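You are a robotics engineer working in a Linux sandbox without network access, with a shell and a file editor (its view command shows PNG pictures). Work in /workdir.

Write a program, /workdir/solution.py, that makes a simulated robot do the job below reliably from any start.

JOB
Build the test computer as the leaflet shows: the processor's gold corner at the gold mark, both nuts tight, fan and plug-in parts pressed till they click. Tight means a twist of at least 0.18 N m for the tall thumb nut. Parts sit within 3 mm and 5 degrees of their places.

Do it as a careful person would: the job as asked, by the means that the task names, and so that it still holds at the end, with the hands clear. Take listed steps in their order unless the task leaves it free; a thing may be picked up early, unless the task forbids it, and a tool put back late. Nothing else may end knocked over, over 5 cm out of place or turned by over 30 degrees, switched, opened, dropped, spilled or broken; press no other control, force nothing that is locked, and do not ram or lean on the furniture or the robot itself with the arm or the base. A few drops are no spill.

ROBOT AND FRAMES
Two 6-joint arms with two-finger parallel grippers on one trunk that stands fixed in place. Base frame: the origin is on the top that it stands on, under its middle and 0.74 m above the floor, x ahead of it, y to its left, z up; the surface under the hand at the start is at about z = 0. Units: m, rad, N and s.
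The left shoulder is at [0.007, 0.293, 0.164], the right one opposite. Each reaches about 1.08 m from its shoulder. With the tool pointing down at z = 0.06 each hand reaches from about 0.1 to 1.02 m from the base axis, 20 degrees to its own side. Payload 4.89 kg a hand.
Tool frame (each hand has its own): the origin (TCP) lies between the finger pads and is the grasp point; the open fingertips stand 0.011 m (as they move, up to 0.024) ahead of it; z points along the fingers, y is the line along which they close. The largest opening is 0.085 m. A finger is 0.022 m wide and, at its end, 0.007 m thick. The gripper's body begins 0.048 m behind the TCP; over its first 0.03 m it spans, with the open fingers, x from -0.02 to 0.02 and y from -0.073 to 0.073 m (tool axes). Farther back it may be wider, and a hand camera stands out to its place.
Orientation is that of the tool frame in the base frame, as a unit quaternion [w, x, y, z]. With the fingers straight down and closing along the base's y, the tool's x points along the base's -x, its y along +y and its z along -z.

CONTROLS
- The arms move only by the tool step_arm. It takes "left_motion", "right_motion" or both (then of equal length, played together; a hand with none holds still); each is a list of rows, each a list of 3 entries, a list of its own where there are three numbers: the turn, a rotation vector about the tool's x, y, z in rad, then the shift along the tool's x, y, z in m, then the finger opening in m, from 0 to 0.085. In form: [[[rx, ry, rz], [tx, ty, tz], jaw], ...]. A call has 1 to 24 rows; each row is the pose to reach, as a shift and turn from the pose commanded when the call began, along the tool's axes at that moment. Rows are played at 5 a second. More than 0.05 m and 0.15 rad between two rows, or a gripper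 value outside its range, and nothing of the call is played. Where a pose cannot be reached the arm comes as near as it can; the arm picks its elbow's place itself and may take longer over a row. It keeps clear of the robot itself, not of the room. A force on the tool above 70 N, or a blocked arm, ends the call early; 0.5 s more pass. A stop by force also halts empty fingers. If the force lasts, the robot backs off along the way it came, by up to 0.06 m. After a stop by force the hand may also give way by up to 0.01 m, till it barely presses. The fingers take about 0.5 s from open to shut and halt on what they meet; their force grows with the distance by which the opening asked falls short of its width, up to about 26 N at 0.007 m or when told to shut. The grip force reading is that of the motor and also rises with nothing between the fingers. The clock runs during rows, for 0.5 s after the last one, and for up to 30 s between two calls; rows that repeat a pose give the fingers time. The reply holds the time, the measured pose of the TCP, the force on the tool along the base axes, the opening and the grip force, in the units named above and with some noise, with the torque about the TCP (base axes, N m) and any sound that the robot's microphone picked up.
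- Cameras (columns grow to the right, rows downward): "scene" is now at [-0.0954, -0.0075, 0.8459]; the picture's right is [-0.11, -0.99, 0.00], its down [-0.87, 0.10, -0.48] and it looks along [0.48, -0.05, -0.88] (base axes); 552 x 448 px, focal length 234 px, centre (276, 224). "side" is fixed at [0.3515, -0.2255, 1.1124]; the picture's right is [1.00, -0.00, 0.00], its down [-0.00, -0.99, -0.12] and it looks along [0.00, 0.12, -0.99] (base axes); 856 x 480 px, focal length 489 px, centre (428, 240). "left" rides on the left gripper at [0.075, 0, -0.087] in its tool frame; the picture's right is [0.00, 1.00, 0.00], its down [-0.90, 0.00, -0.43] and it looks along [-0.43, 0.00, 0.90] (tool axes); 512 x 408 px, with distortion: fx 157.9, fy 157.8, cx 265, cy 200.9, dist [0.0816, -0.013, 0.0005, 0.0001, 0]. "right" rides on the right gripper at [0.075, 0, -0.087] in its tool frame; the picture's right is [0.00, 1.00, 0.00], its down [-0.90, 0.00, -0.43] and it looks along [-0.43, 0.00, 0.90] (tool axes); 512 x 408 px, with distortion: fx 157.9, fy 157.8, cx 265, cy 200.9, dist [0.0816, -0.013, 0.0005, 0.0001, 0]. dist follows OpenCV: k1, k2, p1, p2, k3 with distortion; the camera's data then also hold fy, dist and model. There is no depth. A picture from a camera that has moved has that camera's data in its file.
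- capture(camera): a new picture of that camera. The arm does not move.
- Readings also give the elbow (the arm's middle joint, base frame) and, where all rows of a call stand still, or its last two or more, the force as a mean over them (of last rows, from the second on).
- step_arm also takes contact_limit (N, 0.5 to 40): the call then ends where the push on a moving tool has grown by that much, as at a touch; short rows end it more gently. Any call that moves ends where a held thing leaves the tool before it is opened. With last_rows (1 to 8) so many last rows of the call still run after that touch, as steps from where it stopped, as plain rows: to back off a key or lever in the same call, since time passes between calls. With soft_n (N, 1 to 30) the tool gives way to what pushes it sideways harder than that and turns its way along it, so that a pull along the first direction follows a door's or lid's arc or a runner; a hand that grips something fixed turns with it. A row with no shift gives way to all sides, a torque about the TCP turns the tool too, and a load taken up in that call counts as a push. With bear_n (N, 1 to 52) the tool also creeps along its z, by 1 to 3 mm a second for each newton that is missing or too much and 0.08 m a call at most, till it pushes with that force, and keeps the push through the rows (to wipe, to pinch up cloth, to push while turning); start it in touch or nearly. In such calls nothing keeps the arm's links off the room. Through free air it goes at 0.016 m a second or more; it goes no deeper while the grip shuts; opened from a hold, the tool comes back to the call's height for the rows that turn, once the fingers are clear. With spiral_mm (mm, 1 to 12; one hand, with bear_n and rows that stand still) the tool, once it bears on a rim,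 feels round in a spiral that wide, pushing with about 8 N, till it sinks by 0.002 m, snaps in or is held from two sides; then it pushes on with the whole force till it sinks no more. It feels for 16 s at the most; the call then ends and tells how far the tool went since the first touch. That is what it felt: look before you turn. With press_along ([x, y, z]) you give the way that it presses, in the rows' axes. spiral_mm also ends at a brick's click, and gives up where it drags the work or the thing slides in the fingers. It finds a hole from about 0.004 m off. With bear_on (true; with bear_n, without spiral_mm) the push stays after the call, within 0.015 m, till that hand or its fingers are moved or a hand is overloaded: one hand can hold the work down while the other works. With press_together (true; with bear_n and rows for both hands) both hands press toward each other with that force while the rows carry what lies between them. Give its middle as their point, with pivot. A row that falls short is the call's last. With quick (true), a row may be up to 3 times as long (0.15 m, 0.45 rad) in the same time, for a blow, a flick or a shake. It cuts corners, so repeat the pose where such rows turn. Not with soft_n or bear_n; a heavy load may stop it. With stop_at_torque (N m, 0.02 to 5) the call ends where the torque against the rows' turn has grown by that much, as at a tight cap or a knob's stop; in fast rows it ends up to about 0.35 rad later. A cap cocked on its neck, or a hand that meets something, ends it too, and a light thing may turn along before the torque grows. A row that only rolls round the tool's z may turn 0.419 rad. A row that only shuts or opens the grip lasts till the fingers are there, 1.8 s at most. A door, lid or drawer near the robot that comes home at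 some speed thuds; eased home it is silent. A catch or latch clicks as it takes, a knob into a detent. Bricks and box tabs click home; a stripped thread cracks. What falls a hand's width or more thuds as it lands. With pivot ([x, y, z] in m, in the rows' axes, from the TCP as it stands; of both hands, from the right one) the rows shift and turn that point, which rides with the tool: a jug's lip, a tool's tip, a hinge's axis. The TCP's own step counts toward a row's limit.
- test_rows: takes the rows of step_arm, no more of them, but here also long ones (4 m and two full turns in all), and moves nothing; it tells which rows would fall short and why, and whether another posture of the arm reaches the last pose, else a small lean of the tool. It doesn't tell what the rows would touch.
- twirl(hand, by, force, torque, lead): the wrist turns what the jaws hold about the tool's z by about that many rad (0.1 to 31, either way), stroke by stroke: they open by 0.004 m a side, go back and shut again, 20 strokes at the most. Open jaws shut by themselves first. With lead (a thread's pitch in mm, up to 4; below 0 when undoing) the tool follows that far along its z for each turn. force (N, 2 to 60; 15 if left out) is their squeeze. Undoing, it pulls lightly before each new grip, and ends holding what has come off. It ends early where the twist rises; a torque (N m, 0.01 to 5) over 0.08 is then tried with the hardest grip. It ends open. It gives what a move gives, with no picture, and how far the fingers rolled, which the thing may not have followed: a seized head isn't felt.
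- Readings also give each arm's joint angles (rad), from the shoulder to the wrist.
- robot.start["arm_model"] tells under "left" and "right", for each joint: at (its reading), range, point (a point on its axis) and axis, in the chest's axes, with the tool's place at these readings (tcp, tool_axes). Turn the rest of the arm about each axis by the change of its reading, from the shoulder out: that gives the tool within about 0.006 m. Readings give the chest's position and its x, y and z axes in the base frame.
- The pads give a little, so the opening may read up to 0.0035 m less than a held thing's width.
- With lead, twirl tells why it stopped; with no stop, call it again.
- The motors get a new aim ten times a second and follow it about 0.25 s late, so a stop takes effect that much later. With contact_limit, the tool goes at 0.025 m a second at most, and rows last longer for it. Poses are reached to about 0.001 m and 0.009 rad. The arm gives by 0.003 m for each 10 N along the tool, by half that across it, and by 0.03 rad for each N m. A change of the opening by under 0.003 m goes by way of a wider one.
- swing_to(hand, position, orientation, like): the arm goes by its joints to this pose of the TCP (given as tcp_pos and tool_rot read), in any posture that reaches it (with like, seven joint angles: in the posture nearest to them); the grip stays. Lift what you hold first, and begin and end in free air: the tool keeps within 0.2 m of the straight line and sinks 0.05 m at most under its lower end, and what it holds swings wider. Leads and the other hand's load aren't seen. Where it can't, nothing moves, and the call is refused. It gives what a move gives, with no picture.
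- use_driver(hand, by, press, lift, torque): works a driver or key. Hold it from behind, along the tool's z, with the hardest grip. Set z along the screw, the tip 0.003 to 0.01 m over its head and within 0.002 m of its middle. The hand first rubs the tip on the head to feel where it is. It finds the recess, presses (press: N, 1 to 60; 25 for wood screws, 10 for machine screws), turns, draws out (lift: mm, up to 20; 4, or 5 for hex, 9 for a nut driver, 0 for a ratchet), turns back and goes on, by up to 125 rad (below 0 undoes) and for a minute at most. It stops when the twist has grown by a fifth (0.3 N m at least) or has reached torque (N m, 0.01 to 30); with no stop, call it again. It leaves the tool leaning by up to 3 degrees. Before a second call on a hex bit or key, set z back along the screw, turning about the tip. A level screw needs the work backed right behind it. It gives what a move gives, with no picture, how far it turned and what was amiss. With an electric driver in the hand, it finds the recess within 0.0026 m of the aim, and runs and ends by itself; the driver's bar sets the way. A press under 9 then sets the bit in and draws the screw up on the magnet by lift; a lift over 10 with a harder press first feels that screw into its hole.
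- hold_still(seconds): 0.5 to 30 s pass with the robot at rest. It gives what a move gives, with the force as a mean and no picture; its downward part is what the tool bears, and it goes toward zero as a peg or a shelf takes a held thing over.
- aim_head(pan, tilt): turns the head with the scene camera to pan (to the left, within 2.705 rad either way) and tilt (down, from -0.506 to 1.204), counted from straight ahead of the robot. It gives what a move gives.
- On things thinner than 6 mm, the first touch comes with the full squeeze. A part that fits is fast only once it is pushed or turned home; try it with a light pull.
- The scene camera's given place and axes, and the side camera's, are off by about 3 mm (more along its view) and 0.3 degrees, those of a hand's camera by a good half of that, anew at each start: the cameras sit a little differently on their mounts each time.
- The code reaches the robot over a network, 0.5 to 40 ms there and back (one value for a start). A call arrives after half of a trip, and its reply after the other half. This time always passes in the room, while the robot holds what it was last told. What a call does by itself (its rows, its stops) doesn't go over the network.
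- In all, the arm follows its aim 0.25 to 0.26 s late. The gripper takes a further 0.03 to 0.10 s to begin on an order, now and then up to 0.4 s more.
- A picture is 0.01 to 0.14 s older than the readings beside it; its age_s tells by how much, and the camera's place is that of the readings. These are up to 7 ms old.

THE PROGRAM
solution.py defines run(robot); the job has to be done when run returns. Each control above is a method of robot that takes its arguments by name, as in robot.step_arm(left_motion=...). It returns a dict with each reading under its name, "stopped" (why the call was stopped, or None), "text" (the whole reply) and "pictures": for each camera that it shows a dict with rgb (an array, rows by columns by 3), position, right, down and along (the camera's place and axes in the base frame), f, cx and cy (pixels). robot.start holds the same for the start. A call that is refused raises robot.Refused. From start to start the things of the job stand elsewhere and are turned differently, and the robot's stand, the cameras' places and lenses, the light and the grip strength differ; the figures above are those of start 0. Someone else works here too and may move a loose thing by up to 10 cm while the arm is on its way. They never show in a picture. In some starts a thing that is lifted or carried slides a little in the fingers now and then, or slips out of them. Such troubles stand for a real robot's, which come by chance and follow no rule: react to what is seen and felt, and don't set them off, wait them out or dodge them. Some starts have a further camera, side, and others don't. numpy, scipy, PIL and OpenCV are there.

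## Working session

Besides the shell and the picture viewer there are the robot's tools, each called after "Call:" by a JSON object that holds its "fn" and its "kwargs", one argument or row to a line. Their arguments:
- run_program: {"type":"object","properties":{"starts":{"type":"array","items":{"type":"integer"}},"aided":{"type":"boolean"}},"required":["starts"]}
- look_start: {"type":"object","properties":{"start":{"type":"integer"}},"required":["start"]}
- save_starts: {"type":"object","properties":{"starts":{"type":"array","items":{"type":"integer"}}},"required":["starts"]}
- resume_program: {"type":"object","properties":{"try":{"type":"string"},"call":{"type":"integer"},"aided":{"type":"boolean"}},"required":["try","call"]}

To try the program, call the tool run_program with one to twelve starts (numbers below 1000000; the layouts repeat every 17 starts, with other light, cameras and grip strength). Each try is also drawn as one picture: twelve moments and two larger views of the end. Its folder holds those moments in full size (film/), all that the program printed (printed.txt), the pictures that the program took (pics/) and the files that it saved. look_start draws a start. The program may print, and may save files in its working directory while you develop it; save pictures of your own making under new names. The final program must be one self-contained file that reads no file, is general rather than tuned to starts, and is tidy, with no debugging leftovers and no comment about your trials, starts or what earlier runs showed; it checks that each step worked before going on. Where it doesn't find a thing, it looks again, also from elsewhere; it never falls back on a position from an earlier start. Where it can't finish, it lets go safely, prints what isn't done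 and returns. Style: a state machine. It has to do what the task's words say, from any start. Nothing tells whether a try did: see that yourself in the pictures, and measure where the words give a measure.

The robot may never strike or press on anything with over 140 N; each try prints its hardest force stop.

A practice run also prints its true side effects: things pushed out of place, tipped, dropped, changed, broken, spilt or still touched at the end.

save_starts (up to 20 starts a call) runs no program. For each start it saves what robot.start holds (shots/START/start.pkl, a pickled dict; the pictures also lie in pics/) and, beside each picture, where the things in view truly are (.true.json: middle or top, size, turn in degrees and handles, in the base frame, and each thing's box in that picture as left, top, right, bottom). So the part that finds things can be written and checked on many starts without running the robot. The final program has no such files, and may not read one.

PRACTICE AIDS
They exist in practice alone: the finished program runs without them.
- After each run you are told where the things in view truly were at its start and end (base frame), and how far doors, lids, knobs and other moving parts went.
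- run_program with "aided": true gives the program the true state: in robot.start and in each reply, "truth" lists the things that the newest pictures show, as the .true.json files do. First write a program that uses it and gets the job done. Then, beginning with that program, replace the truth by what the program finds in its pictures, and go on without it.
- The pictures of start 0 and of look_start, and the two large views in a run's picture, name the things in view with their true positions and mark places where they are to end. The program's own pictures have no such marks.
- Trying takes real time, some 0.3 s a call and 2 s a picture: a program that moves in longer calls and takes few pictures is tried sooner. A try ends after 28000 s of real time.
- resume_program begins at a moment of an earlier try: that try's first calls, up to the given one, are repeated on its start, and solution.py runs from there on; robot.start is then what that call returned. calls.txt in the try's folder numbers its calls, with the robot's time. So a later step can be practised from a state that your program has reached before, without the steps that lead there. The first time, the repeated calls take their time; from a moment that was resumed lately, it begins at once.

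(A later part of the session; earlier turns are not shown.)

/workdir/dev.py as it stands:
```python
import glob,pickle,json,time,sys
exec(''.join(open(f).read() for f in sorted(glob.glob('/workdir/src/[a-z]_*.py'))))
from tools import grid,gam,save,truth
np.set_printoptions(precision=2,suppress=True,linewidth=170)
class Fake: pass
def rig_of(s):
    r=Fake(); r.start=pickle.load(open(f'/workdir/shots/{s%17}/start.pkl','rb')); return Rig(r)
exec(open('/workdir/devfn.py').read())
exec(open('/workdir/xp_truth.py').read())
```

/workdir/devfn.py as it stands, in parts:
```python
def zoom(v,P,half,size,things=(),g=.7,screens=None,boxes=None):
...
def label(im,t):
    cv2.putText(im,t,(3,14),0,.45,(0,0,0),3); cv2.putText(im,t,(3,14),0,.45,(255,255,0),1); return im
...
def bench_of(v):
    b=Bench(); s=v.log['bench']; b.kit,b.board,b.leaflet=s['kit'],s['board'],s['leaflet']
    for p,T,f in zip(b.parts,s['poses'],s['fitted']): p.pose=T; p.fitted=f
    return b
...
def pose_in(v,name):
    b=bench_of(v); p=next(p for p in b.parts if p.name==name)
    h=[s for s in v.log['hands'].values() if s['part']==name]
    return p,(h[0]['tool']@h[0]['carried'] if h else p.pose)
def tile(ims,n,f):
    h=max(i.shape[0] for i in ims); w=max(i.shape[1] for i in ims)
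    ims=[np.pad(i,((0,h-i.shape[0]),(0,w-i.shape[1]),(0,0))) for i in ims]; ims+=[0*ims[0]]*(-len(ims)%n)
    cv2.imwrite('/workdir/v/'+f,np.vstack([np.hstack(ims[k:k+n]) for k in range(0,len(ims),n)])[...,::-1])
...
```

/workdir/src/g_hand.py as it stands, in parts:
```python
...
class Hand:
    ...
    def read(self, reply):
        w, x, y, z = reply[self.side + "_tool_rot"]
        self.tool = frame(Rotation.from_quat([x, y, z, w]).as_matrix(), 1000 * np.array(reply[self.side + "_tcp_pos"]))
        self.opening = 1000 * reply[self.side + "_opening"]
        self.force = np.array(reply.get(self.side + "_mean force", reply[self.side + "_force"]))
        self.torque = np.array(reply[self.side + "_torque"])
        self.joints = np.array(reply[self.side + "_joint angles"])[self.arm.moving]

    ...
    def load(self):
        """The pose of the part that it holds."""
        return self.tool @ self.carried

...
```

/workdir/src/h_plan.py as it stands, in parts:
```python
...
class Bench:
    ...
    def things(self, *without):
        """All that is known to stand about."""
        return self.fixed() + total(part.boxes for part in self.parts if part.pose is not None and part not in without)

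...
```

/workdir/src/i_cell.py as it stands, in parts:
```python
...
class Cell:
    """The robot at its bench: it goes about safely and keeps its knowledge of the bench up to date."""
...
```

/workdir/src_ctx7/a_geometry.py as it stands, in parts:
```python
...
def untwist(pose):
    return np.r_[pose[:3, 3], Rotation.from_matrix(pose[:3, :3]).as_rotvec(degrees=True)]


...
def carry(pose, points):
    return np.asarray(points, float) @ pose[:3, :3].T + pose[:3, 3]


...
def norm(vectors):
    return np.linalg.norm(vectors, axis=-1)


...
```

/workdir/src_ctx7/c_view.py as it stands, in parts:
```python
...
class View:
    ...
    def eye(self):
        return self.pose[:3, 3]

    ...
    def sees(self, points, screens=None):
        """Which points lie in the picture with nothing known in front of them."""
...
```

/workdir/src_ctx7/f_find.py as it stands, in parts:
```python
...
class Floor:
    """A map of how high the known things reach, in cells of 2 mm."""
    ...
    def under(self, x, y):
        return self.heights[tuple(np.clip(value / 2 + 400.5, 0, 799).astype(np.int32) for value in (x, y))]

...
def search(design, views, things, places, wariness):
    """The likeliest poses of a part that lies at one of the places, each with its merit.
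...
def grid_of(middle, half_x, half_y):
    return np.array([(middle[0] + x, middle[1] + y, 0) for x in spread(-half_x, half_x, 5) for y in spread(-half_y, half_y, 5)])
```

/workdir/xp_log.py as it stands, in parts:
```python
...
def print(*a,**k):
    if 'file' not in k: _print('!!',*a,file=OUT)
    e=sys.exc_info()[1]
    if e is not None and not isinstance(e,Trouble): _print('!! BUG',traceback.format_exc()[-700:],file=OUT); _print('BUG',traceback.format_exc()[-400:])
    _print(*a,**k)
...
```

```bash
cd /workdir; M=1 W=200 sh lg.sh 018_start2 'inspect memory module 2' | grep -vE '^ #.*e-t' | head -n 130
```

```text
inspect memory module 2 #70 t123
 measure memory module 2 0.93 [-0.7 1.2 -0.5 0.1 0 -0] [0.51, 0.59] tilt 0 e-t[-0.4 0.1 0.2] y-90 t2
 measure memory module 2 0.93 [-1.1 5 -0.1 8.7 0.2 0] [0.51, 0.59] tilt 0 e-t[-0.4 0.1 0.2] y-90 t2
judge memory module 2 #77 t133
 r w6 o22 c8.3+2.6 tip[4 0 31] z[-0.3 0 -0.9] y[0 1 0] -> r w6 o9 c8.3+7.4 tip[4 0 31] z[-0.3 0 -0.9] y[0 1 0]
 measure memory module 2 0.94 [0.1 0 0 0 0 -0] [0.50, 0.61, 0.89] tilt 0 e-t[-0.3 0.1 0.2] y-90 t2
 #86 r [225.9 -274.3 89.2] F [0.2 0 0.2] o0.2 [S: the held thing left the tool; the commanded pose is now the measured one]
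!! memory module 2: it has slipped in the fingers, or out of them
recover memory module 2 #86 t153
find memory module 2 #88 t156
inspect memory module 2 #96 t160
 measure memory module 2 0.11 [-1.7 -0.7 0.4 -2 6.3 0.4] [0.30, -0.06] tilt 15
 measure memory module 2 0.05 [-2 -0.2 -1 0 3 -0.4] [0.27, -0.05] tilt 11
!! memory module 2: it is not where it seemed to be
recover memory module 2 #100 t167
find memory module 2 #100 t167
inspect memory module 2 #100 t167
 measure memory module 2 0.30 [2.3 2.1 -1.9 3.2 -0.6 -0.4] [0.57, 0.04] tilt 13 e-t[-4.2 1.3 12.1] y-90 t4
 measure memory module 2 0.72 [-0.8 -0.1 -0.1 0.2 -0.4 -0.4] [0.91, 0.52] tilt 22 e-t[-12.8 -6 1] y-90 t4
 measure memory module 2 0.30 [-0.1 -0.5 -2.4 -2.2 0.5 -0.8] [-0.01, 0.66] tilt 22 e-t[-5.6 3.4 8.2] y-90 t4
judge memory module 2 #104 t172
 r w6 o22 c5.2+2.7 tip[0 0 27] z[0 0 -1] y[0 1 0] -> r w6 o9 c5.2+6.4 tip[0 0 27] z[0 0 -1] y[0 1 0]
 measure memory module 2 0.63 [0.2 0.2 -0.7 -0.2 0.5 0.2] [0.90, 0.47, 0.67] tilt 22 e-t[-12.5 -5.7 0.3] y-90 t4
show memory module 2 #111 t184
 load True [-13.3 1.9 1.7 -3.7 0.1 0] [0.36, 0.49] e-t[0.1 -2 -2] y-90 t10
insert memory module 2 #117 t192
 load True [0.2 -0.1 -2.1 0.6 0.2 -0.2] [0.50, 0.16] e-t[0.3 -0.3 -0.5] y-90 t1
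withdraw memory module 2 #126 t206
 load True [0 1.2 -0.5 -1.7 -0.1 -0.2] [0.55, 0.64] e-t[0.8 0.6 -0.6] y-90 t1
insert memory module 2 #129 t208
 LEAN #137 push_home memory module 2 {1: 0, 2: 2}
check memory module 2 #143 t229
 measure memory module 2 0.61 [0.4 -1.7 0.2 0 0 -0.1] [0.62, 0.12] tilt 0 e-t[0.1 -0.3 -0.2] y-90 t2
 measure memory module 2 0.66 [2 6.5 -2.2 13.6 -2.9 3] [0.68, 0.12] tilt 1 e-t[0.1 -0.8 -0.3] y-90 t2
inspect memory module 2 #145 t229
 measure memory module 2 0.71 [-0.3 -0.4 0.3 2.6 -0.2 -0.3] [0.67, 0.71] tilt 3 e-t[-0.3 0.2 -0.2] y-90 t2
 measure memory module 2 0.71 [-0.3 -0.1 -0.2 -0.3 0.2 0.1] [0.67, 0.71] tilt 3 e-t[-0.3 0.2 -0.2] y-90 t2
 measure memory module 2 0.64 [-0.7 0.4 -0.6 0.5 0.8 0] [0.57, 0.63] tilt 14 e-t[-1.4 3.9 0.1] y-90 t2
judge memory module 2 #150 t237
 astray 2.1 0.5
thumb memory module 2 #150 t237
 #151 r [232.4 -164.1 110.7] F [-0.7 0.8 0.1] o0.0
 #152 r [232.5 -165 86.4] F [0.6 0.5 0.1] o0.0
 #153 r [232.7 -164.6 80.1] F [0.3 -0.5 1] o0.0 ["TOUCH
 #154 r [232.7 -164.2 80.1] F [-1.3 -0.3 5.1] {b5} o0.0
 #155 r [232.8 -163.1 80.1] F [0.8 -0.4 6] o0.0
 #156 r [232.7 -163.1 80.1] F [0.9 -0.8 4.9] o0.0
 LEAN #157 thumb memory module 2 {1: 0, 2: 4}
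 #157 r [232.6 -161.7 80.1] F [1.2 -0.6 6.2] o0.0
 LEAN #158 thumb memory module 2 {1: 0, 2: 2}
 #158 r [232.6 -162.6 80] F [-0.1 0 5.3] o0.0
 #159 r [232.7 -162.7 79.8] F [-4.2 -1.5 18.8] {b20} o0.0
 #160 r [232.7 -162.8 79.9] F [-1.8 -0.8 7.7] {b5} o0.0
 #161 r [231.7 -163.3 132.2] F [-0.2 0.2 0.5] o0.0
 #162 r [231.8 -163.2 132.3] F [0 0.1 0] o85.0
check memory module 2 #162 t255
 measure memory module 2 0.72 [0.1 0.8 0.7 0 0 -0.1] [0.72] tilt 0 e-t[-0.2 0.8 0.3] y-90 t1
 measure memory module 2 0.85 [-0.3 -2.7 0.5 -4.3 -1.7 -0.5] [0.61] tilt 5 e-t[-1.3 1.8 -4.8] y-90 t1
inspect memory module 3 #163 t255
 measure memory module 3 1.18 [-0.3 1.3 -0.5 0.1 0 0.1] [0.72, 0.75] tilt 0 e-t[0.1 0.1 0.2] y-90 t2
 measure memory module 3 1.18 [-0.5 -2.2 0.3 -3.8 0.3 0] [0.72, 0.75] tilt 0 e-t[0.1 0.1 0.2] y-90 t2
judge memory module 3 #167 t260
 r w6 o22 c8.3+2.9 tip[4 0 31] z[-0.3 0 -0.9] y[0 1 0] -> r w6 o9 c8.3+7.3 tip[4 0 31] z[-0.3 0 -0.9] y[0 1 0]
 measure memory module 3 1.11 [0.1 0 0 0 0 -0] [0.72, 0.75, 0.94] tilt 0 e-t[0.1 0.2 0.3] y-90 t2
show memory module 3 #174 t276
 load True [-0.7 -0.4 0.3 1 0.1 0.3] [1.16, 0.68] e-t[0.4 1 -0.5] y-90 t1
insert memory module 3 #179 t285
check memory module 3 #191 t304
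 measure memory module 3 0.86 [0 0.3 1.7 0 0 0.1] [0.89, 0.15] tilt 0 e-t[0.3 0.7 -0.7] y-90 t1
 measure memory module 3 0.86 [1.1 -0.8 0.9 -1.8 -0.2 -0] [0.89, 0.15] tilt 0 e-t[0.3 0.7 -0.7] y-90 t1
inspect memory module 3 #193 t304
 measure memory module 3 0.85 [-0.1 0.1 2.4 0 0 -0.2] [0.99, 0.63] tilt 0 e-t[-0.1 0.5 -0] y-90 t1
 measure memory module 3 0.85 [0 0.2 -0.1 0 -0.3 0.2] [0.99, 0.63] tilt 0 e-t[-0.1 0.5 -0] y-90 t1
 measure memory module 3 0.85 [1.2 3.7 0 6.7 -1.4 -0.3] [0.99, 0.63] tilt 0 e-t[-0.1 0.5 -0] y-90 t1
judge memory module 3 #198 t311
 astray 0.5 2.4
thumb memory module 3 #198 t311
 #199 r [232.3 -182.4 113.2] F [-0.9 0 0.4] o0.0
 #200 r [232.1 -181 88] F [-0.5 -0.1 1.1] o0.0
 #201 r [231.8 -181.7 88.7] F [-1 -0.1 -0.4] o0.0
 #202 r [232 -181.5 81.3] F [0.5 -0.3 -0.1] o0.0 ["TOUCH
 #203 r [232.1 -181.6 81.3] F [-1.1 0.2 4.7] {b5} o0.0
 #204 r [231.8 -181.2 79.9] F [-4.1 -0.2 15.5] {b20} o0.0
 #205 r [231.8 -181.7 79.9] F [-1.2 0.6 7.8] {b5} o0.0
 #206 r [231.4 -181 133.1] F [-0.2 -0.2 0] o0.0
 #207 r [231.4 -181 133] F [0.1 0.1 0.2] o85.1
check memory module 3 #207 t328
 measure memory module 3 0.91 [-0.1 -0.2 1.1 0 0 -0.2] [0.91] tilt 0 e-t[-0.3 -0.1 0.7] y-90 t0
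 measure memory module 3 0.90 [0.1 1.1 0.6 2.9 -1.5 -0.4] [0.90] tilt 0 e-t[-0.3 -0.2 1] y-90 t0
inspect memory module 4 #208 t328
 measure memory module 4 1.01 [-0.5 1.4 -0.5 0.1 0 0] [0.55, 0.70] tilt 0 e-t[-0.1 0.2 0.3] y-90 t2
 measure memory module 4 1.01 [0.3 -2.1 0.1 -3.6 -0.3 0] [0.55, 0.70] tilt 0 e-t[-0.1 0.2 0.3] y-90 t2
judge memory module 4 #212 t333
 r w6 o22 c8.3+3.3 tip[4 0 31] z[-0.3 0 -0.9] y[0 -1 -0] -> r w6 o9 c8.3+7.5 tip[4 0 31] z[-0.3 0 -0.9] y[0 -1 -0]
 #213 r [246.4 -567.6 131] F [-0.5 -0.3 1.3] o22.1 [right hand out of reach, approached as far as the arm can: row 19 (row 19: joint 6 at its end (1 is at the shoulder); short by 0.009 m and 0.07 rad)
!! memory module 4: the right hand was stopped on its way
recover memory module 4 #213 t344
inspect memory module 4 #213 t344
 measure memory module 4 0.98 [0.2 -0.1 -0.3 0 0 -0] [0.69, 0.55] tilt 0 e-t[0.1 0.1 -0.1] y-90 t2
 measure memory module 4 0.98 [-0.1 -1.5 0.3 -2.7 0.3 -0.1] [0.69, 0.55] tilt 0 e-t[0.1 0.1 -0.1] y-90 t2
judge memory module 4 #218 t350
 r w6 o22 c10.9+4.3 tip[-6 0 35] z[-0.7 0 -0.7] y[0 1 0] -> r w6 o9 c10.9+8.5 tip[-6 0 35] z[-0.7 0 -0.7] y[0 1 0]
 measure memory module 4 1.04 [0 0 0 0 0 0] [0.69, 0.56, 1.08] tilt 0 e-t[0.1 0.1 -0] y-90 t2
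show memory module 4 #227 t371
 load True [0.8 0.2 0.7 0.4 -0.1 -0.4] [0.76, 0.26] e-t[-0.5 0.5 -0.2] y-90 t1
insert memory module 4 #232 t380
 load True [0.2 -0.8 -0.1 1.1 0.5 1.1] [0.89, 0.05] e-t[-0.8 -0.4 0.2] y-90 t1
withdraw memory module 4 #244 t397
 load True [0 0.4 0.1 -0.4 -0.3 -0.5] [0.71, 0.33] e-t[-0.1 0.3 -0.4] y-90 t0
insert memory module 4 #247 t399
 LEAN #268 release memory module 4 {1: 0, 2: 1, 3: 0, 4: 2}
check memory module 4 #271 t433
 measure memory module 4 0.65 [-0.1 0.4 0.5 0 0 -0.1] [0.72, 0.22] tilt 0 e-t[-1 0.7 0] y-90 t2
 measure memory module 4 0.63 [-0.3 0.8 0.4 2.5 -0.3 -0.2] [0.69, 0.21] tilt 0 e-t[-0.8 -0.3 -0.5] y-90 t2
inspect network card #273 t433
 measure network card 1.32 [-0.1 -0.3 -0.2 -2.1 -0.5 0.4] [1.33, 1.27] tilt 90 e-t[0.3 0 -0.7] y95 t90
 measure network card 1.32 [-0.1 0.3 -0.2 -1.7 -0.4 -0] [1.33, 1.27] tilt 90 e-t[0.3 0 -0.7] y95 t90
 measure network card 1.32 [0 0.3 -0.1 -1.7 0.4 -0.2] [1.33, 1.27] tilt 90 e-t[0.3 0 -0.7] y95 t90
judge network card #278 t443
 r w45 o61 c10.7+3.2 tip[-5 31 30] z[-0.9 -0.3 0] y[0 0 1] -> l w12 o28 c3.4+2.7 tip[-2 -6 35] z[0 0 -1] y[1 0 0] PASS
 measure network card 1.06 [-0.1 0.1 0.1 0 0 -0.2] [1.34, 1.25, 0.45] tilt 90 e-t[0.2 0 -0.6] y95 t90
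hand_over network card #285 t455
 #286 r [353 -12.7 249.9] F [0.5 0.1 -0.5] o44.7
 #287 l [269 44.5 272.9] F [0.3 0.5 -0.1] o21.9
 #288 l [272.7 44.1 271.7] F [-0.7 -0.2 0.8] o21.9
 load True [-0.5 0.2 0.9 0.1 0 0.1] [1.38, 0.50] e-t[0.4 0.2 -0.2] y-173 t50
 #291 l [293.2 27.3 248.4] F [-0.2 0.1 -0.3] o21.9
 #292 l [292.2 27.3 249.1] F [-0.4 0 -1.2] o21.9
 #293 l [306.6 13.9 232.5] F [0.9 0.2 0.2] o21.9
 #294 l [306.5 14 232.5] F [-0.1 0.1 0.3] o11.8
```

```bash
cd /workdir; python3 - <<'E'
exec(open('/workdir/dev.py').read())
r=rig_of(0); print(r.left.arm.limits,r.right.arm.limits)
E
M=1 W=200 sh lg.sh 018_start2 'inspect buzzer' | head -n 50
```

```text
[[-2.97  2.97]
 [-1.66  1.95]
 [ 0.03  2.86]
 [-1.15  4.76]
 [-2.97  2.97]
 [-3.05  3.05]] [[-2.97  2.97]
 [-1.66  1.95]
 [ 0.03  2.86]
 [-1.15  4.76]
 [-2.97  2.97]
 [-3.05  3.05]]
inspect buzzer #313 t502
 measure buzzer 0.83 [1.1 0.7 -0.4 -2.3 1.6 -2.4] [0.81, 0.82] tilt 90 e-t[0.9 0.3 -0.8] y40 t91
 measure buzzer 0.82 [0 -0.1 0.3 -1.6 1 0.4] [0.83, 0.79] tilt 89 e-t[0.8 0.3 -0.8] y40 t91
 measure buzzer 0.82 [0.1 0.3 0 1.2 0.9 -0.5] [0.83, 0.81] tilt 89 e-t[0.9 0.3 -0.8] y40 t91
judge buzzer #320 t516
 r w17 o33 c7.9+4.6 tip[2 1 14] z[0.8 0.5 -0.3] y[0.5 -0.9 0] -> -
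 measure buzzer 0.86 [-0.2 0 0.5 -0.9 1.8 -0] [0.78, 0.82, 0.97] tilt 90 e-t[0.7 0.3 -0.4] y40 t91
set_down buzzer #330 t538
 #333 r [374.6 -121.5 36.6] F [0.6 0 1.5] o16.8 ["TOUCH
inspect buzzer #335 t563
 measure buzzer 1.09 [0.1 0 0.3 0.4 0.8 0.4] [1.21, 0.96] tilt 91 e-t[0.2 0.6 -0.6] y92 t91
 measure buzzer 1.04 [0.1 -0.7 0.4 -0.9 1.5 1.9] [1.06, 1.01] tilt 91 e-t[0.3 0.6 -0.6] y92 t91
 measure buzzer 1.13 [-0.1 -0.6 0.5 -1.1 2.9 2] [1.24, 0.99] tilt 90 e-t[0.3 0.6 -0.6] y92 t91
 measure battery 0.92 [-0.7 -0.4 0.4 -1 2.4 -0.2] [0.78, 0.96] tilt 0 e-t[0.8 -0.2 -1.5] y96 t0
judge buzzer #339 t570
 r w17 o33 c8.3+2.4 tip[4 2 4] z[0.9 0.5 0] y[-0.5 0.9 0] -> l w17 o33 c6.6+2.9 tip[0 0 16] z[0 0 -1] y[1 0.3 0] PASS
 measure buzzer 1.04 [0 0 0.1 0.6 0.5 0.1] [1.21, 0.95, 0.88] tilt 91 e-t[0.2 0.6 -0.5] y92 t91
hand_over buzzer #351 t595
 #352 r [346.6 -30.2 190.2] F [-0.4 0.5 0.2] o0.0 [heard: thud, S: the held thing left the tool; the commanded pose is now the measured one]
!! buzzer: the right hand was stopped on its way
recover buzzer #352 t598
find buzzer #354 t600
inspect buzzer #362 t607
 measure buzzer -0.05 [0.9 -0.3 0.2 0.7 0.8 0.9] [0.02, -0.12] tilt 139
 measure buzzer 0.30 [-0.8 -0.8 2.6 -0.6 -1.5 -0.6] [0.47, 0.09] tilt 139
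 measure buzzer 0.33 [0.5 0.1 -1.9 -0.2 0 -0.1] [0.73, -0.08] tilt 66
!! buzzer: it is not where it seemed to be
recover buzzer #366 t612
find buzzer #366 t612
inspect buzzer #366 t612
 measure buzzer 0.04 [0.8 0.3 -2 0 -3 -0.9] [-0.02, 0.13] tilt 157
 measure buzzer 0.25 [2.7 1.1 -0.7 -3.1 7 -0.1] [0.14, 0.42] tilt 180
 measure buzzer 0.48 [-0.3 0.1 -0.4 1.4 -0.3 -0.4] [0.23, 0.73] tilt 97
!! buzzer: it is not where it seemed to be
recover buzzer #372 t619
find buzzer #372 t619
inspect buzzer #407 t659
!! buzzer: it is not where it seemed to be
recover buzzer #407 t659
find buzzer #407 t659
inspect buzzer #432 t700
 measure buzzer 0.18 [-1.7 0.8 0.2 -1.7 -2.4 1.9] [-0.13, 0.47] tilt 102
 measure buzzer 0.91 [-0.3 0 -0.5 -0.4 -0.2 0.8] [0.68, 0.55] tilt 87
 measure buzzer 0.54 [0.2 0.1 0 0.2 -0.4 1.2] [0.72, 0.31] tilt 89
judge buzzer #438 t715
!! buzzer: there is no room to take it
recover buzzer #438 t715
inspect buzzer #438 t715
 measure buzzer 0.69 [0.1 -0.5 0.7 -8.4 2.6 -1.1] [0.49, 0.45] tilt 90
 measure buzzer 0.87 [-0.8 -0.6 -0.4 0.2 0.3 -1.4] [0.54, 0.71] tilt 85
```

```bash
cd /workdir; W=200 sh lg.sh 018_start6 'show buzzer' | head -n 120
```

```text
show buzzer #286 t436
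 load True [-0.4 0 0.8 0 1.4 0] [1.38] e-t[0.1 0.2 -0.7] y-56 t1
 pins True 38.0 est yaw -112 e-t[0.6 -0.1 -0.1] y154 t1
regrip buzzer #304 t459
set_down buzzer #304 t459
 #307 r [470.3 -183.7 49] F [-0.3 -0.1 -0.8] o16.6 ["TOUCH
inspect buzzer #309 t473
judge buzzer #314 t476
 r w17 o33 c8.3+2.8 tip[4 4 4] z[0.7 0.7 0] y[0.7 -0.7 0] -> l w17 o33 c6.6+3.0 tip[0 0 16] z[0 0 -1] y[-1 -0.3 0] PASS
hand_over buzzer #323 t496
 #324 r [342.4 -17.9 233.6] F [-0.3 0.4 0] o16.9
 #325 l [297 60.5 279.3] F [0.4 0.3 -0.7] o27.0
 #326 l [284.2 48.2 283.4] F [-0.2 0.3 -0.2] o27.0
 load True [-0.3 -0.1 -0.8 0 2.3 0.2] [1.35, 0.60] e-t[-0.1 -0.2 -0.5] y136 t50
 #329 l [307 27.7 262.2] F [-0.5 0.1 -0.3] o27.0
 #330 l [306.1 27 262] F [0.2 1 1.1] o27.0
 #331 l [306 27.9 262.6] F [0.8 -0.6 -0.3] o27.0
 #332 l [305.9 27.1 263] F [0.1 0 -0.8] o27.0
 #333 l [320.3 14.9 245.3] F [0 0.2 0.2] o27.0
 #334 l [320 14.7 245.4] F [-0.5 -1.1 0.5] o15.9
 #335 r [343 -17.8 233.3] F [0.2 0.1 -0.3] o25.1
 #336 r [342.7 -64 271.9] F [0.6 1.3 -0.9] o25.1
show buzzer #336 t517
 load True [-2.6 0.2 4.1 0.3 3.1 -0] [1.69] e-t[1.1 2.8 -4.6] y48 t2
 pins True 0.0 est yaw -180 e-t[0.9 -3.2 -4.6] y-102 t2
 load True [1.8 -0.7 -4.2 1.5 -4.4 -0.1] [1.17, 0.94] e-t[0.4 -0.3 -0.6] y-102 t2
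insert buzzer #364 t556
 #365 l [4.1 -0.1 10.8 0.1 0 -0.1] e-t[-0.1 0 -0.1] y-103 t4 F [0.9 -0.2 0.2] o15.9
 #366 l [-0.1 0.1 10 0 -0.1 0.4] e-t[-0.3 -0.7 0.1] y-102 t4 F [-0.2 0.1 -0.4] o15.9
 #367 l [-0.1 -0.5 6.8 -0.1 0 0.4] e-t[-0.3 -0.3 -0.1] y-102 t4 F [-0.8 -0.3 1.1] o15.9 ["TOUCH
 #368 l [-0.1 -0.4 6.3 -0.1 0 0.5] e-t[-0.3 -0.2 -0.6] y-102 t4 F [-0.5 -0.5 4] {b5} o15.9
 #369 l [-0.2 -0.6 6 -0.2 -0.1 0.5] e-t[-0.5 -0.4 0.1] y-102 t4 F [-1.5 -0.9 8.8] {b10} o15.9
 #370 l [-0.2 -1.2 5.2 -0.6 -0.1 0.5] e-t[-0.4 -0.9 -0.6] y-97 t5 F [-2.5 -0.5 14.6] {b16} o16.6
 #371 l [0.3 -2.1 4 -0.6 -0.2 0.4] e-t[0.1 -0.9 -0.8] y-95 t7 F [-2.5 -0.5 19.7] {b21} o16.6
 #372 l [0.2 -2 4 -0.6 -0.2 0.4] e-t[0 -0.8 -0.8] y-95 t7 F [-0.3 -4.1 9] o16.6
 load True [1 0 -0.6 0 2.7 0.1] [1.31, -0.04] e-t[-0.2 -0.3 -0.1] y-95 t7
withdraw buzzer #374 t568
 load True [-0.8 -0.2 0.5 0.1 -1.4 -0] [1.16, 0.81] e-t[-0.6 -0.3 0] y-94 t3
insert buzzer #377 t569
 #378 l [-0.1 0 7.9 -0.2 0.2 0.3] e-t[-0.4 -0.9 -1] y-94 t2 F [-3.3 0.7 4.4] o16.6
 #379 l [-0.2 0.1 8.3 -0.2 0.1 0.3] e-t[-0.5 -0.8 -0.6] y-94 t2 F [-2.7 0.3 0.1] o16.6
 #380 l [-0.3 -0.9 8.3 -0.3 0 0.1] e-t[-0.6 -0.8 -0.6] y-94 t2 F [-1.7 -1.6 2.6] o16.6
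 #381 l [-0.3 0.5 7.9 0.2 0.2 -0.5] e-t[-0.6 -0.5 -0.9] y-94 t2 F [-3.1 0 -0.5] o16.6
 #382 l [0 0 8.2 0.3 0 0.3] e-t[-0.3 -1 -0.6] y-94 t3 F [-3.2 2 0.4] o16.6
 #383 l [0 0.1 8.2 0.3 -0.2 0.3] e-t[-0.4 -0.9 -0.6] y-94 t3 F [-1.5 -0.2 -0.7] o16.6 ["TOUCH
 #384 l [0.1 -0.2 7.9 0.2 0 0.3] e-t[-0.2 -1.2 -0.9] y-94 t3 F [-2.8 1.1 4] {b5} o16.6
 #385 l [-0.5 0.9 0.4 0.2 1.9 2.6] e-t[-0.5 -0.1 -0.4] y-90 t4 F [-2.4 -0.9 7.1] {b10 sp3} o16.6 [ heard: snap, S: it sank and bears again, or is held from two sides; the commanded pose is now the mea
check buzzer #387 t588
 measure buzzer 0.72 [0.3 0 0.9 -2.7 -1.2 -0.1] [0.81, -0.05] tilt 3 e-t[-0.2 -0.4 0] y-90 t4
 measure buzzer 0.63 [-0.3 -0.3 -1.7 2 1.2 -0.2] [0.88, -0.09] tilt 7 e-t[-0.5 1.2 4.5] y-90 t4
inspect battery #389 t588
judge battery #394 t600
 r w21 o37 c8.5+3.9 tip[5 5 10] z[-0.7 -0.7 0] y[0 0 1] -> l w18 o34 c7.5+3.2 tip[0 -21 15] z[0 0 -1] y[1 0 0] PASS
!! battery: the fingers did not close on it as they should
recover battery #403 t620
inspect battery #403 t620
!! battery: it is not where it seemed to be
recover battery #407 t626
find battery #407 t626
inspect battery #415 t634
judge battery #420 t642
 r w21 o37 c4.5+3.4 tip[3 1 10] z[0.9 0.3 -0] y[0 0 1] -> l w18 o34 c8.8+3.2 tip[0 32 15] z[0 0 -1] y[-1 0 0] PASS
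hand_over battery #427 t657
 #428 r [352 -14.8 248.7] F [0.4 0.3 0.4] o20.9
 #429 l [273.7 42.8 271.7] F [1 -0.2 0] o28.3
 load True [0.4 -0.1 0.8 0 0.7 -0] [1.48, 0.59] e-t[-0.5 0 -0.7] y-173 t50
 #432 l [292.1 25.9 248] F [0.1 -0.4 -0.4] o28.3
 #433 l [293.1 25.7 248.1] F [-0.1 -0.5 -0.1] o28.3
 #434 l [308.2 11.7 232.8] F [-0.1 -0.2 0.3] o28.3
 #435 l [308.2 12.1 232.7] F [0 1.5 0.1] o18.0
 #436 r [351.7 -15.3 248.4] F [-0.1 -0.1 0.1] o28.9
 #437 r [352.1 -61 288.2] F [0.3 0 -0.3] o28.9
show battery #437 t676
 load True [1.1 0 1 0 -0.6 -0.1] [0.94, 0.57] e-t[-0.3 0.7 -0.8] y-90 t0
insert battery #444 t688
 #445 l [-0.7 0 10.7 0 0.1 -0.2] e-t[0.4 1 -0.8] y-91 t1 F [-0.5 -0.6 -0.2] o18.0
 #446 l [0.2 -0.2 10.1 -0.2 -0.3 0.2] e-t[0.2 0.8 -0.4] y-90 t1 F [-0.1 0.9 0.4] o18.0
 #447 l [0.2 0.4 6.6 -0.1 -0.2 0.1] e-t[0.3 0.4 -0.9] y-90 t1 F [0.4 0 0.3] o18.0 ["TOUCH
 #448 l [0.3 0.6 1.6 -0.1 -0.2 0.1] e-t[0.4 0.6 -0.9] y-90 t1 F [-0.1 0.1 0.2] {b5} o18.0
check battery #450 t697
 measure battery 0.99 [-0.1 1 -0.7 -0.1 0 0.5] [1.09, 0.54] tilt 0 e-t[-0.2 1 -1.1] y-90 t0
 measure battery 0.99 [-0.1 0.4 0.9 -1.4 0.9 0] [1.14, 0.52] tilt 13 e-t[-2.7 1.2 4.2] y-90 t0
inspect disk drive #452 t697
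judge disk drive #457 t704
 l w12 o28 c3.0+1.5 tip[0 0 76] z[0 0 -1] y[0 1 0] -> l w12 o28 c3.0+2.4 tip[0 0 76] z[0 0 -1] y[0 1 0]
show disk drive #463 t713
 load True [-0.5 -0.2 0.9 0.1 0 0.7] [0.43, 1.06] e-t[0 0.2 0] y-90 t0
insert disk drive #468 t720
 #469 l [0.1 -0.2 28.3 -0.1 0.1 -0] e-t[0.4 0 0.3] y-90 t0 F [-0.6 0.5 -2] o12.3
 #470 l [0.2 0.5 24.3 0 0.1 -0] e-t[0.5 -0.4 0.3] y-90 t0 F [0.6 -0.7 -0.6] o12.3 ["TOUCH
 #471 l [0.3 1 23.4 0.3 0.3 -0.1] e-t[-0.2 -0.1 0.4] y-90 t1 F [0.3 1.6 2.8] {b5} o12.3
 #472 l [1.5 1.4 0.1 -0.2 -0.4 -0.1] e-t[0.4 -0.3 0.1] y-90 t0 F [0.3 2.4 1.5] {b10 sp3} o12.3 [ heard: snap, S: it sank and bears again, or is held from two sides; the commanded pose is now the measu
check disk drive #476 t734
 measure disk drive 0.82 [1.1 1.2 0.2 -0.1 0 0.1] [0.54, 0.38] tilt 0 e-t[0 -0.4 0.2] y-90 t0
 measure disk drive 0.82 [0.7 -2.5 0.3 -1.3 -0.1 -1] [0.54, 0.38] tilt 0 e-t[0 -0.4 0.2] y-90 t0
review #478 t734
inspect memory module 2 #499 t762
judge memory module 2 #505 t770
 astray 1.2 1.5
review #505 t770
finish #524 t793
!! The test computer is built.
```

```bash
cd /workdir; cat > z5.py <<'E'
exec(open('/workdir/dev.py').read())
V,rig,d=load('018_start2'); ims=[]
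I=[v for v in V if v.tag=='inspect buzzer' and v.log['n']>352][:6]
for v in I:
    p,T=pose_in(v,'buzzer'); print(v.log['n'],carry(T,p.design.middle)); ims.append(label(zoom(v,carry(T,p.design.middle),35,250,[(p.design.shape,T)]),str(v.log['n'])))
P=np.array([473,-91,9.])
for v in [v for v in V if v.tag=='find buzzer' and v.sees(P[None])[0] and norm(v.eye-P)<290][:12]:
    t=[t['centre'] for t in v.log['truth'] or [] if t['name']=='buzzer']
    print(v.log['n'],v.eye.round(0),t); ims.append(label(zoom(v,P,35,250),str(v.log['n'])))
tile(ims,6,'a.png')
E
python3 z5.py; grep -h -A1 'stock buzzer' runs/018_start2/detail.txt | grep buzzer;  W=200 sh lg.sh 018_start10 'show buzzer' 'inspect batt'; W=200 sh lg.sh 018_start10 'insert disk' 
```

```text
364 [ 214.3  -108.1    34.25]
366 [ 214.3  -108.1    34.25]
370 [222.66  31.14  58.5 ]
372 [222.66  31.14  58.5 ]
436 [165.87 267.56  42.96]
438 [165.87 267.56  42.96]
356 [293. -75. 217.] [[0.473, -0.091, 0.009]]
358 [404. -74. 216.] [[0.473, -0.091, 0.009]]
360 [403.  35. 218.] [[0.473, -0.091, 0.009]]
399 [ 342. -133.  259.] [[0.473, -0.091, 0.009]]
410 [429. -35. 257.] [[0.473, -0.091, 0.009]]
426 [ 432. -232.  257.] [[0.473, -0.091, 0.009]]
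    stock buzzer [ 86.1 -33.1   8.4]
    stock buzzer [-49.4 -14.6  68.6]
    stock buzzer [165.9 267.6  43. ]
show buzzer #336 t506
 load True [-2.3 -0.6 5 1.9 2.6 -0] [1.50] e-t[1.2 2.8 -4.5] y-96 t1
 pins True 178.0 est yaw 28 e-t[0.3 -3.4 -4.5] y114 t1
 load True [0.9 -0.2 -3.4 -0.1 -4.7 -0.2] [1.12, 0.92] e-t[-1 -0.4 -1.3] y86 t3
insert buzzer #361 t541
 #362 r [-0.1 0.1 10.2 0 0.1 0.1] e-t[-0.5 -0.8 -0.6] y86 t2 F [0.2 0.7 0.2] o16.3
 #363 r [-0.7 0 6.9 0 0.1 0.3] e-t[-0.1 -0.9 -0.9] y86 t1 F [-0.4 0.4 0.1] o16.3 ["TOUCH
 #364 r [-0.8 0.1 6.6 0 0.2 0.3] e-t[-0.2 -0.8 -1.2] y86 t1 F [-0.4 -0.6 4.3] {b5} o16.3
 #365 r [-0.5 -1.8 -0.3 -0.1 0 2.2] e-t[0 -1.7 -1.1] y90 t4 F [-1.3 -0.1 7.2] {b10 sp3} o16.3 [ heard: snap, S: it sank and bears again, or is held from two sides; the commanded pose is now the measur
check buzzer #367 t552
 measure buzzer 1.04 [-0.4 -0.8 0.2 2 -0.6 0.1] [0.90, 1.00] tilt 2 e-t[0.1 -1.1 -0.6] y90 t4
 measure buzzer 1.08 [-0.1 0.2 0.4 -0.1 0.1 0.1] [0.95, 0.97] tilt 2 e-t[0.1 -1.2 -0.7] y90 t4
insert disk drive #435 t657
 #436 l [-0.1 0.8 29.3 0.2 0.3 -0] e-t[-0.1 0.4 0.2] y-89 t0 F [0.1 0.1 -2.6] o11.8
 #437 l [-0.5 0.9 28.8 0.2 0.3 -0.1] e-t[0.5 0.5 0.7] y-89 t0 F [0.3 -0.6 0.2] o11.8
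 #438 l [-0.4 -0.2 27 -0.1 0.2 0.1] e-t[0.5 -0.4 0.9] y-89 t0 F [0.8 -0.3 -1.6] o11.8
 #439 l [0.1 0.3 25.4 0 0.1 0.1] e-t[-0.1 0 0.3] y-89 t0 F [0.7 0.3 -1] o11.8 ["TOUCH
 #440 l [0.3 0.4 25.2 0 0 -0] e-t[0 0.1 0.1] y-89 t0 F [1.4 0.7 2] {b5} o11.8
 #441 l [1.6 1.2 0.9 -0.2 0 0.1] e-t[0.3 0.1 0.8] y-89 t0 F [1.1 1.1 2.6] {b10 sp3} o11.8 [ heard: snap, S: it sank and bears again, or is held from two sides; the commanded pose is now the measured o
check disk drive #445 t673
 measure disk drive 1.21 [1.2 1.5 0.9 0 0 0.5] [0.70, 0.82] tilt 0 e-t[0.3 0.2 0.7] y-89 t0
 measure disk drive 1.21 [1 -1.6 0.2 -1 -0.7 0.1] [0.70, 0.82] tilt 0 e-t[0.3 0.2 0.7] y-89 t0
review #447 t673
finish #472 t711
!! The test computer is built.
```

View /workdir/v/a.png

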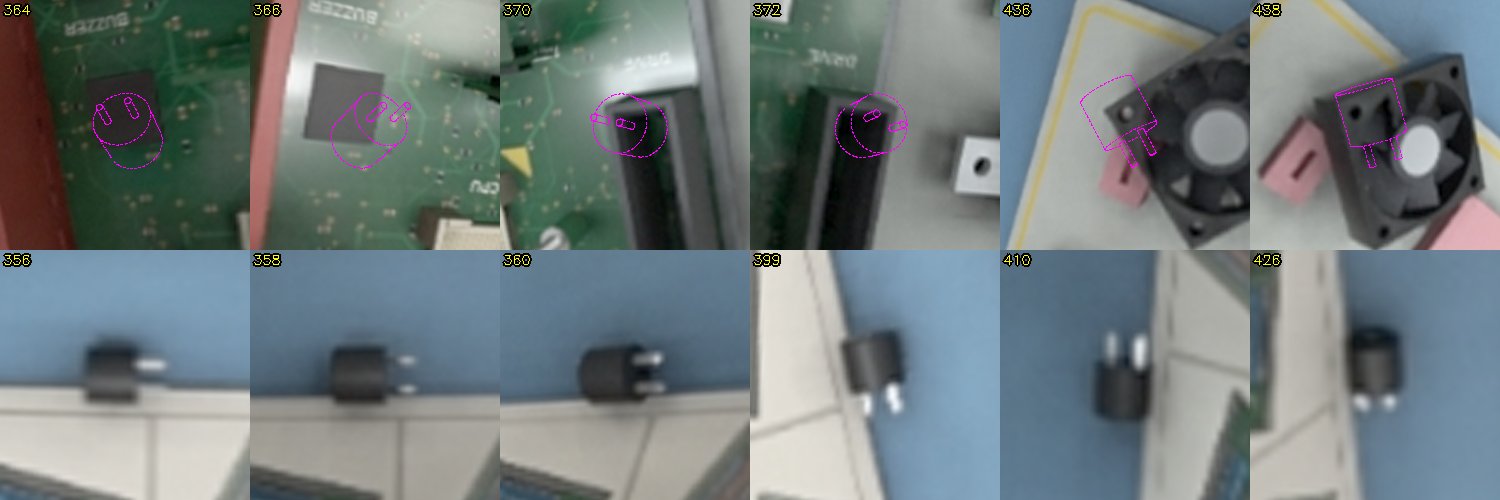

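```bash
cd /workdir; cat > slips.py <<'E'
import glob,re,sys
for f in sorted(g for a in sys.argv[1:] for g in glob.glob(f'/workdir/runs/{a}*/detail.txt')):
    st='';out=[];n=0
    for l in open(f):
        if not l.startswith((' ','!')): st=re.sub(r' real.*','',l.strip()); n+=st.startswith('grasp')
        elif l.startswith('    load'):
            v=[float(x) for x in re.search(r'\[(.*?)\]',l)[1].split()]
            if max(map(abs,v[:3]))>2.5 and not st.startswith(('show','push')): out.append(f'g{n} {st} {v}')
        elif 'left the tool' in l and not st.startswith('release') or 'thud' in l: out.append(f'g{n} {st} DROP '+re.sub(r' +',' ',l)[:40])
    print(f.split('/')[3],'grasps',n,*out,sep='\n   ' if out else ' ')
E
python3 slips.py 00 01 | cut -c1-130; grep -n -B1 -A8 'def leaflet_shape\|^LEAN\|^BENCH\|^MAST' src/d_models.py | head -n 50
```

```text
007_start0
   grasps
   1
   g1 set_down processor #104 t146 DROP  #105 l t149 [416.2 153.3 183.9] F [0.9 
007_start13
   grasps
   1
   g1 aim processor #58 t100 [0.5, -0.0, -2.6, -0.3, -1.0, 0.3]
007_start5 grasps 1
007_start7 grasps 1
008_start0 grasps 0
009_start0 grasps 0
010_start0 grasps 14
010_start13
   grasps
   13
   g2 carry_over copper block #76 t148 DROP  #77 l t150 [358.8 -20.8 120.3] F [ 0.1 
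   g4 aim cooler #129 t245 [-1.6, -0.1, 12.8, -0.3, -1.7, 0.0]
   g5 carry_over nut 1 #154 t284 DROP  #155 l t286 [373.6 49.5 117.9] F [-1.1 
   g12 hand_over network card #400 t800 DROP  #412 l t818 [306.5 13.3 243.1] F [-1.4 
   g12 set_down network card #424 t840 DROP  #426 r t851 [ 118.4 -188. 57.4] F [ 0. 
010_start5
   grasps
   15
   g11 hand_over network card #380 t748 DROP  #390 l t766 [302.7 14.1 245.8] F [-1. -
010_start7
   grasps
   15
   g14 set_down network card #490 t964 DROP  #492 r t970 [310.9 -11.2 217.7] F [-0.2
011_start0 grasps 0
012_start0
   grasps
   19
   g7 aim memory module 1 #304 t648 [-0.1, -0.4, 3.8, 0.2, -0.1, 0.2]
   g9 hand_over memory module 1 #392 t772 DROP  #393 r t775 [ 440.5 -440.1 135.2] F [ 0
   g11 recover memory module 2 #483 t914 DROP  #484 r t915 [ 315. -272.4 89.3] F [ 0.1
   g12 aim memory module 2 #520 t966 [0.4, -1.1, 3.1, 1.9, 0.5, 0.1]
012_start10 grasps 11
012_start13
   grasps
   12
   g6 carry_over fan #249 t555 DROP  #250 l t558 [404. 211.2 176.8] F [-1.4 
   g7 aim fan #274 t595 [-0.8, -0.1, 4.9, 0.2, -0.2, -0.1]
   g10 aim memory module 3 #449 t838 [0.0, -2.8, 0.3, 4.0, 0.2, 0.2]
012_start6 grasps 11
013_start10 grasps 10
013_start13
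   grasps
   9
   g3 grasp memory module 3 #106 t173 DROP  #114 r t185 [ 314.8 -352.2 89.8] F [1.2
013_start2
   grasps
   10
   g5 aim memory module 3 #281 t494 [-2.3, -0.2, 2.6, 0.7, -3.8, 0.1]
   g10 aim buzzer #546 t935 [-3.5, -0.8, 3.1, 0.7, -4.5, -9.0]
013_start6
   grasps
   6
   g2 aim memory module 2 #97 t155 [-0.1, 2.7, 0.4, -4.0, 0.1, 0.3]
014_start6 grasps 0
015_start6 grasps 0
016_start2 grasps 0
017_start10 grasps 6
017_start13 grasps 5
017_start2
   grasps
   4
   g1 aim memory module 1 #62 t112 [-2.8, -0.5, 5.7, 1.0, -1.4, 0.4]
   g4 aim memory module 4 #160 t283 [31.5, 0.3, -24.0, -1.2, 46.2, -0.7]
017_start6 grasps 5
018_start10
   grasps
   8
   g6 aim buzzer #359 t541 [0.9, -0.2, -3.4, -0.1, -4.7, -0.2]
018_start13
   grasps
   5
   g1 aim memory module 1 #53 t101 [-0.9, 0.5, 10.8, -1.0, 0.3, 0.2]
018_start2
   grasps
   8
   g2 grasp memory module 2 #79 t143 DROP  #86 r t153 [ 225.9 -274.3 89.2] F [0.2 
   g3 aim memory module 2 #115 t192 [-13.3, 1.9, 1.7, -3.7, 0.1, 0.0]
   g8 hand_over buzzer #351 t595 DROP  #352 r t598 [346.6 -30.2 190.2] F [-0.4
018_start6
   grasps
   10
   g7 aim buzzer #362 t556 [1.8, -0.7, -4.2, 1.5, -4.4, -0.1]
61-
62:LEAN = turn(Y, 27)
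63-
64-
65:def leaflet_shape():
66-    """The leaflet, which leans back on a strut; the origin is the middle of its foot."""
67-    shape = Shape(step=6.0, face_step=25.0).box((0, 2), around(0, 420), (0, 297), GREY)
68-    return shape
69-
70-
71:BENCH = (block((-378, 462), (-600, 600), (-50, 0)) + block((464, 600), (-900, 1500), (0, 1500))
72-         + block((-900, 600), (-750, -615), (0, 1500)) + block((-200, 462), (640, 1500), (0, 280)))
73:MAST = (rod((0, 0, 0), (0, 0, 60), 55) + block((-90, 78), (-28, 28), (60, 105)) + beam((-70, 0, 100), (-95, 0, 800), 25, 25))
74-
75-
76-GOLD_CORNER = np.array([(-13, 13, 4.8), (-13, 10, 4.8), (-10, 13, 4.8)])
77-
78-
79-def processor_shape():
80-    shape = Shape(1.5, 1.5).box(around(0, 37.8), around(0, 37.8), (0, 1.6), GREEN)
81-    return shape.box(around(0, 30.8), around(0, 30.8), (1.6, 4.8), GREY)
```

```bash
cd /workdir; cat > z6.py <<'E'
exec(open('/workdir/dev.py').read())
V,rig,d=load('018_start2'); cell=Cell.__new__(Cell); cell.rig=rig; cell.hands=rig.hands
W=[v for v in V if v.tag=='find buzzer' and 352<v.log['n']<=362]
B=cell.bench=bench_of(W[-1]); p=B.parts[11]; print(len(W),B.leaflet[:3,3],untwist(B.leaflet))
F=Floor(B.things(p)); print([float(F.under(np.array([x]),np.array([-91.]))[0]) for x in range(460,500,4)])
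for name,W,places,w in (('round',W,grid_of((346,-30),130,130),.05),('all',[v for v in V if v.tag=='find buzzer' and 372<v.log['n']<=407],carry(B.kit,grid_of((0,0),290,550)),.05),('all2',[v for v in V if v.tag=='find buzzer' and 407<v.log['n']<=432],carry(B.kit,grid_of((0,0),290,550)),.05)):
    t=time.time(); R=search(p.design,W,B.things(p),places,w); print(name,len(W),'%.1fs'%(time.time()-t),[(round(float(m),2),carry(T,p.design.middle).round(0).tolist()) for m,T in R])
    R=search(p.design,W,B.things(p),grid_of((473,-91),10,10),w); print('   there',[(round(float(m),2),carry(T,p.design.middle).round(0).tolist()) for m,T in R[:1]])
E
OMP_NUM_THREADS=1 python3 z6.py; cat src/c_view.py | sed -n 1,110p
```

```text
4 [481.52 -84.31  -0.07] [481.52 -84.31  -0.07  -0.08   0.04   0.3 ]
[0.8720755577087402, 0.8720755577087402, 0.8720755577087402, 0.8720755577087402, 0.8720755577087402, 0.8720755577087402, 264.7666931152344, 264.7666931152344, 264.7666931152344, 264.7666931152344]
round 4 1.8s [(1.38, [215.0, -108.0, 33.0]), (1.36, [215.0, -109.0, 32.0]), (1.35, [214.0, -109.0, 32.0]), (1.19, [215.0, -108.0, 36.0]), (1.15, [214.0, -108.0, 34.0])]
   there [(0.76, [473.0, -91.0, 9.0])]
all 14 4.5s [(1.0, [82.0, -361.0, 9.0]), (1.0, [81.0, -360.0, 10.0]), (1.0, [81.0, -360.0, 9.0]), (1.0, [82.0, -361.0, 10.0]), (0.99, [81.0, -361.0, 9.0])]
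   there [(0.58, [472.0, -91.0, 9.0])]
all2 10 4.1s [(1.12, [127.0, -413.0, 19.0]), (1.09, [127.0, -414.0, 20.0]), (1.05, [80.0, -486.0, 11.0]), (1.04, [127.0, -413.0, 21.0]), (1.02, [126.0, -413.0, 21.0])]
   there [(0.77, [473.0, -91.0, 9.0])]


# ----------------------------------------------------------------------------
# Pictures
# ----------------------------------------------------------------------------

CHANCE = np.random.default_rng(0)


class View:
    """A picture together with the place it was taken from."""

    def __init__(self, picture, hand, tool, arms):
        self.rgb = picture["rgb"].astype(np.float32)
        self.focal = np.array([picture["f"], picture["fy"]])
        self.centre = np.array([picture["cx"], picture["cy"]])
        self.dist = np.asarray(picture["dist"], float)
        self.hand, self.tool = hand, tool
        # The fingers may stand behind a thing as well as before it; the rest of the robot just hides what it covers.
        self.fingers = fingers(hand.opening).grown(1.0).at(tool) + hand_boxes(round(hand.other.opening)).at(hand.other.tool)
        inner = np.pad(np.ones(np.subtract(self.rgb.shape[:2], 6), np.uint8), 3)
        self.free = self.masked(inner, (knuckles(hand.opening) + PALM[:6]).grown(1.0).at(tool) + arms)

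    @property
    def pose(self):
        return self.tool @ self.hand.mount

    def masked(self, image, boxes):
        image = image.copy()
        cube = np.array([p for p in itertools.product(np.linspace(-1, 1, 7), repeat=3) if max(map(abs, p)) == 1])
        for pose, half in zip(boxes.poses, boxes.halves):
            local = carry(inverse(self.pose) @ pose, cube * half)
            local = local[norm(local[:, :2]) < 2.3 * local[:, 2]]
            if len(local) > 2:
                cv2.fillConvexPoly(image, cv2.convexHull(self.pixels(local).round().astype(np.int32)), 0)
        return image

    @property
    def eye(self):
        return self.pose[:3, 3]

    def pixels(self, local):
        """Pixels of points given in the camera's frame."""
        flat = local[..., :2] / np.maximum(local[..., 2:], 1e-3)
        x, y = flat[..., 0], flat[..., 1]
        k1, k2, p1, p2, _ = self.dist
        square = np.minimum(x * x + y * y, 4.5)
        scale = 1 + square * (k1 + k2 * square)
        bent = np.stack([x * scale + p2 * square, y * scale + p1 * square], -1)
        bent += 2 * flat * np.clip(p2 * x + p1 * y, -0.01, 0.01)[..., None]
        return np.clip(bent * self.focal + self.centre, -5000, 5000)

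    def cells(self, local):
        """Like pixels, but quick and rough: whole columns and rows, for coordinates that run along the second axis."""
        scale = 1 / np.maximum(local[:, 2], 1)
        x, y = local[:, 0] * scale, local[:, 1] * scale
        square = np.minimum(x * x + y * y, 4.5)
        scale = (1 + square * (float(self.dist[0]) + float(self.dist[1]) * square)) * float(self.focal.mean())
        x, y = x * scale + float(self.centre[0] + 0.5), y * scale + float(self.centre[1] + 0.5)
        height, width = self.free.shape
        return x + 1j * y, np.clip(y, 0, height - 1).astype(np.int32) * width + np.clip(x, 0, width - 1).astype(np.int32)

    def project(self, points):
        return self.pixels(carry(inverse(self.pose), points))

    def rays(self, pixels):
        matrix = np.array([[self.focal[0], 0, self.centre[0]], [0, self.focal[1], self.centre[1]], [0, 0, 1]])
        flat = cv2.undistortPointsIter(np.asarray(pixels, float).reshape(-1, 1, 2), matrix, self.dist, None, None,
                                       (cv2.TERM_CRITERIA_COUNT, 25, 0)).reshape(-1, 2)
        return np.c_[flat, np.ones(len(flat))] @ self.pose[:3, :3].T

    def sample(self, image, pixels, how=cv2.INTER_LINEAR):
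        flat = pixels.reshape(-1, 2).astype(np.float32)
        padded = np.vstack([flat, np.zeros((1024 - len(flat) % 1024, 2), np.float32)]).reshape(-1, 1024, 2)
        values = cv2.remap(image, padded, None, how)
        return values.reshape((-1,) + image.shape[2:])[:len(flat)].reshape(pixels.shape[:-1] + image.shape[2:])

    def sees(self, points, screens=None):
        """Which points lie in the picture with nothing known in front of them."""
        seen = self.sample(self.free, self.project(points), cv2.INTER_NEAREST) > 0
        screens = self.fingers if screens is None else self.fingers + screens
        if len(screens) and seen.any():
            front = points[seen] + 0.5 * unit(self.eye - points[seen])
            seen[seen] = ~screens.crossed(front, self.eye).any(1)
        return seen

    def sees_well(self, point):
        return norm(point - self.eye) < 200 and unit(self.eye - point)[2] > 0.7 and self.sees(point[None])[0]

    def grey(self):
        """The colour of the pale things in a wide view."""
        pixels = self.rgb[self.free > 0]
        return np.median(pixels[pixels.min(1) > np.percentile(pixels.min(1), 75)], 0)

    def colours(self):
        """For each pixel, how well it has each of the colours."""
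        rgb = cv2.GaussianBlur(self.rgb, (0, 0), 0.7) / self.hand.white.astype(np.float32) + 0.05
        red, blue = np.log(rgb[..., 0] / rgb[..., 1]), np.log(rgb[..., 2] / rgb[..., 1])
        squares = np.dstack([(red - one) ** 2 + (blue - two) ** 2 for one, two in HUES])
        shares = np.exp((squares.min(-1, keepdims=True) - squares) / 0.02)
        shares /= shares.sum(-1, keepdims=True)
        dark = np.clip((0.6 - rgb.max(-1)) / 0.2, 0, 1) * np.clip(1.6 - np.hypot(red, blue) / 0.22, 0, 1)
        shares *= 1 - dark[..., None]
        return (np.dstack([shares, dark, shares[..., GREY] + dark]) * self.clear[..., None]).astype(np.float16)

    def clear(self):
        """Where no part of the robot is in the picture."""
        return self.masked(self.free, self.fingers)
```

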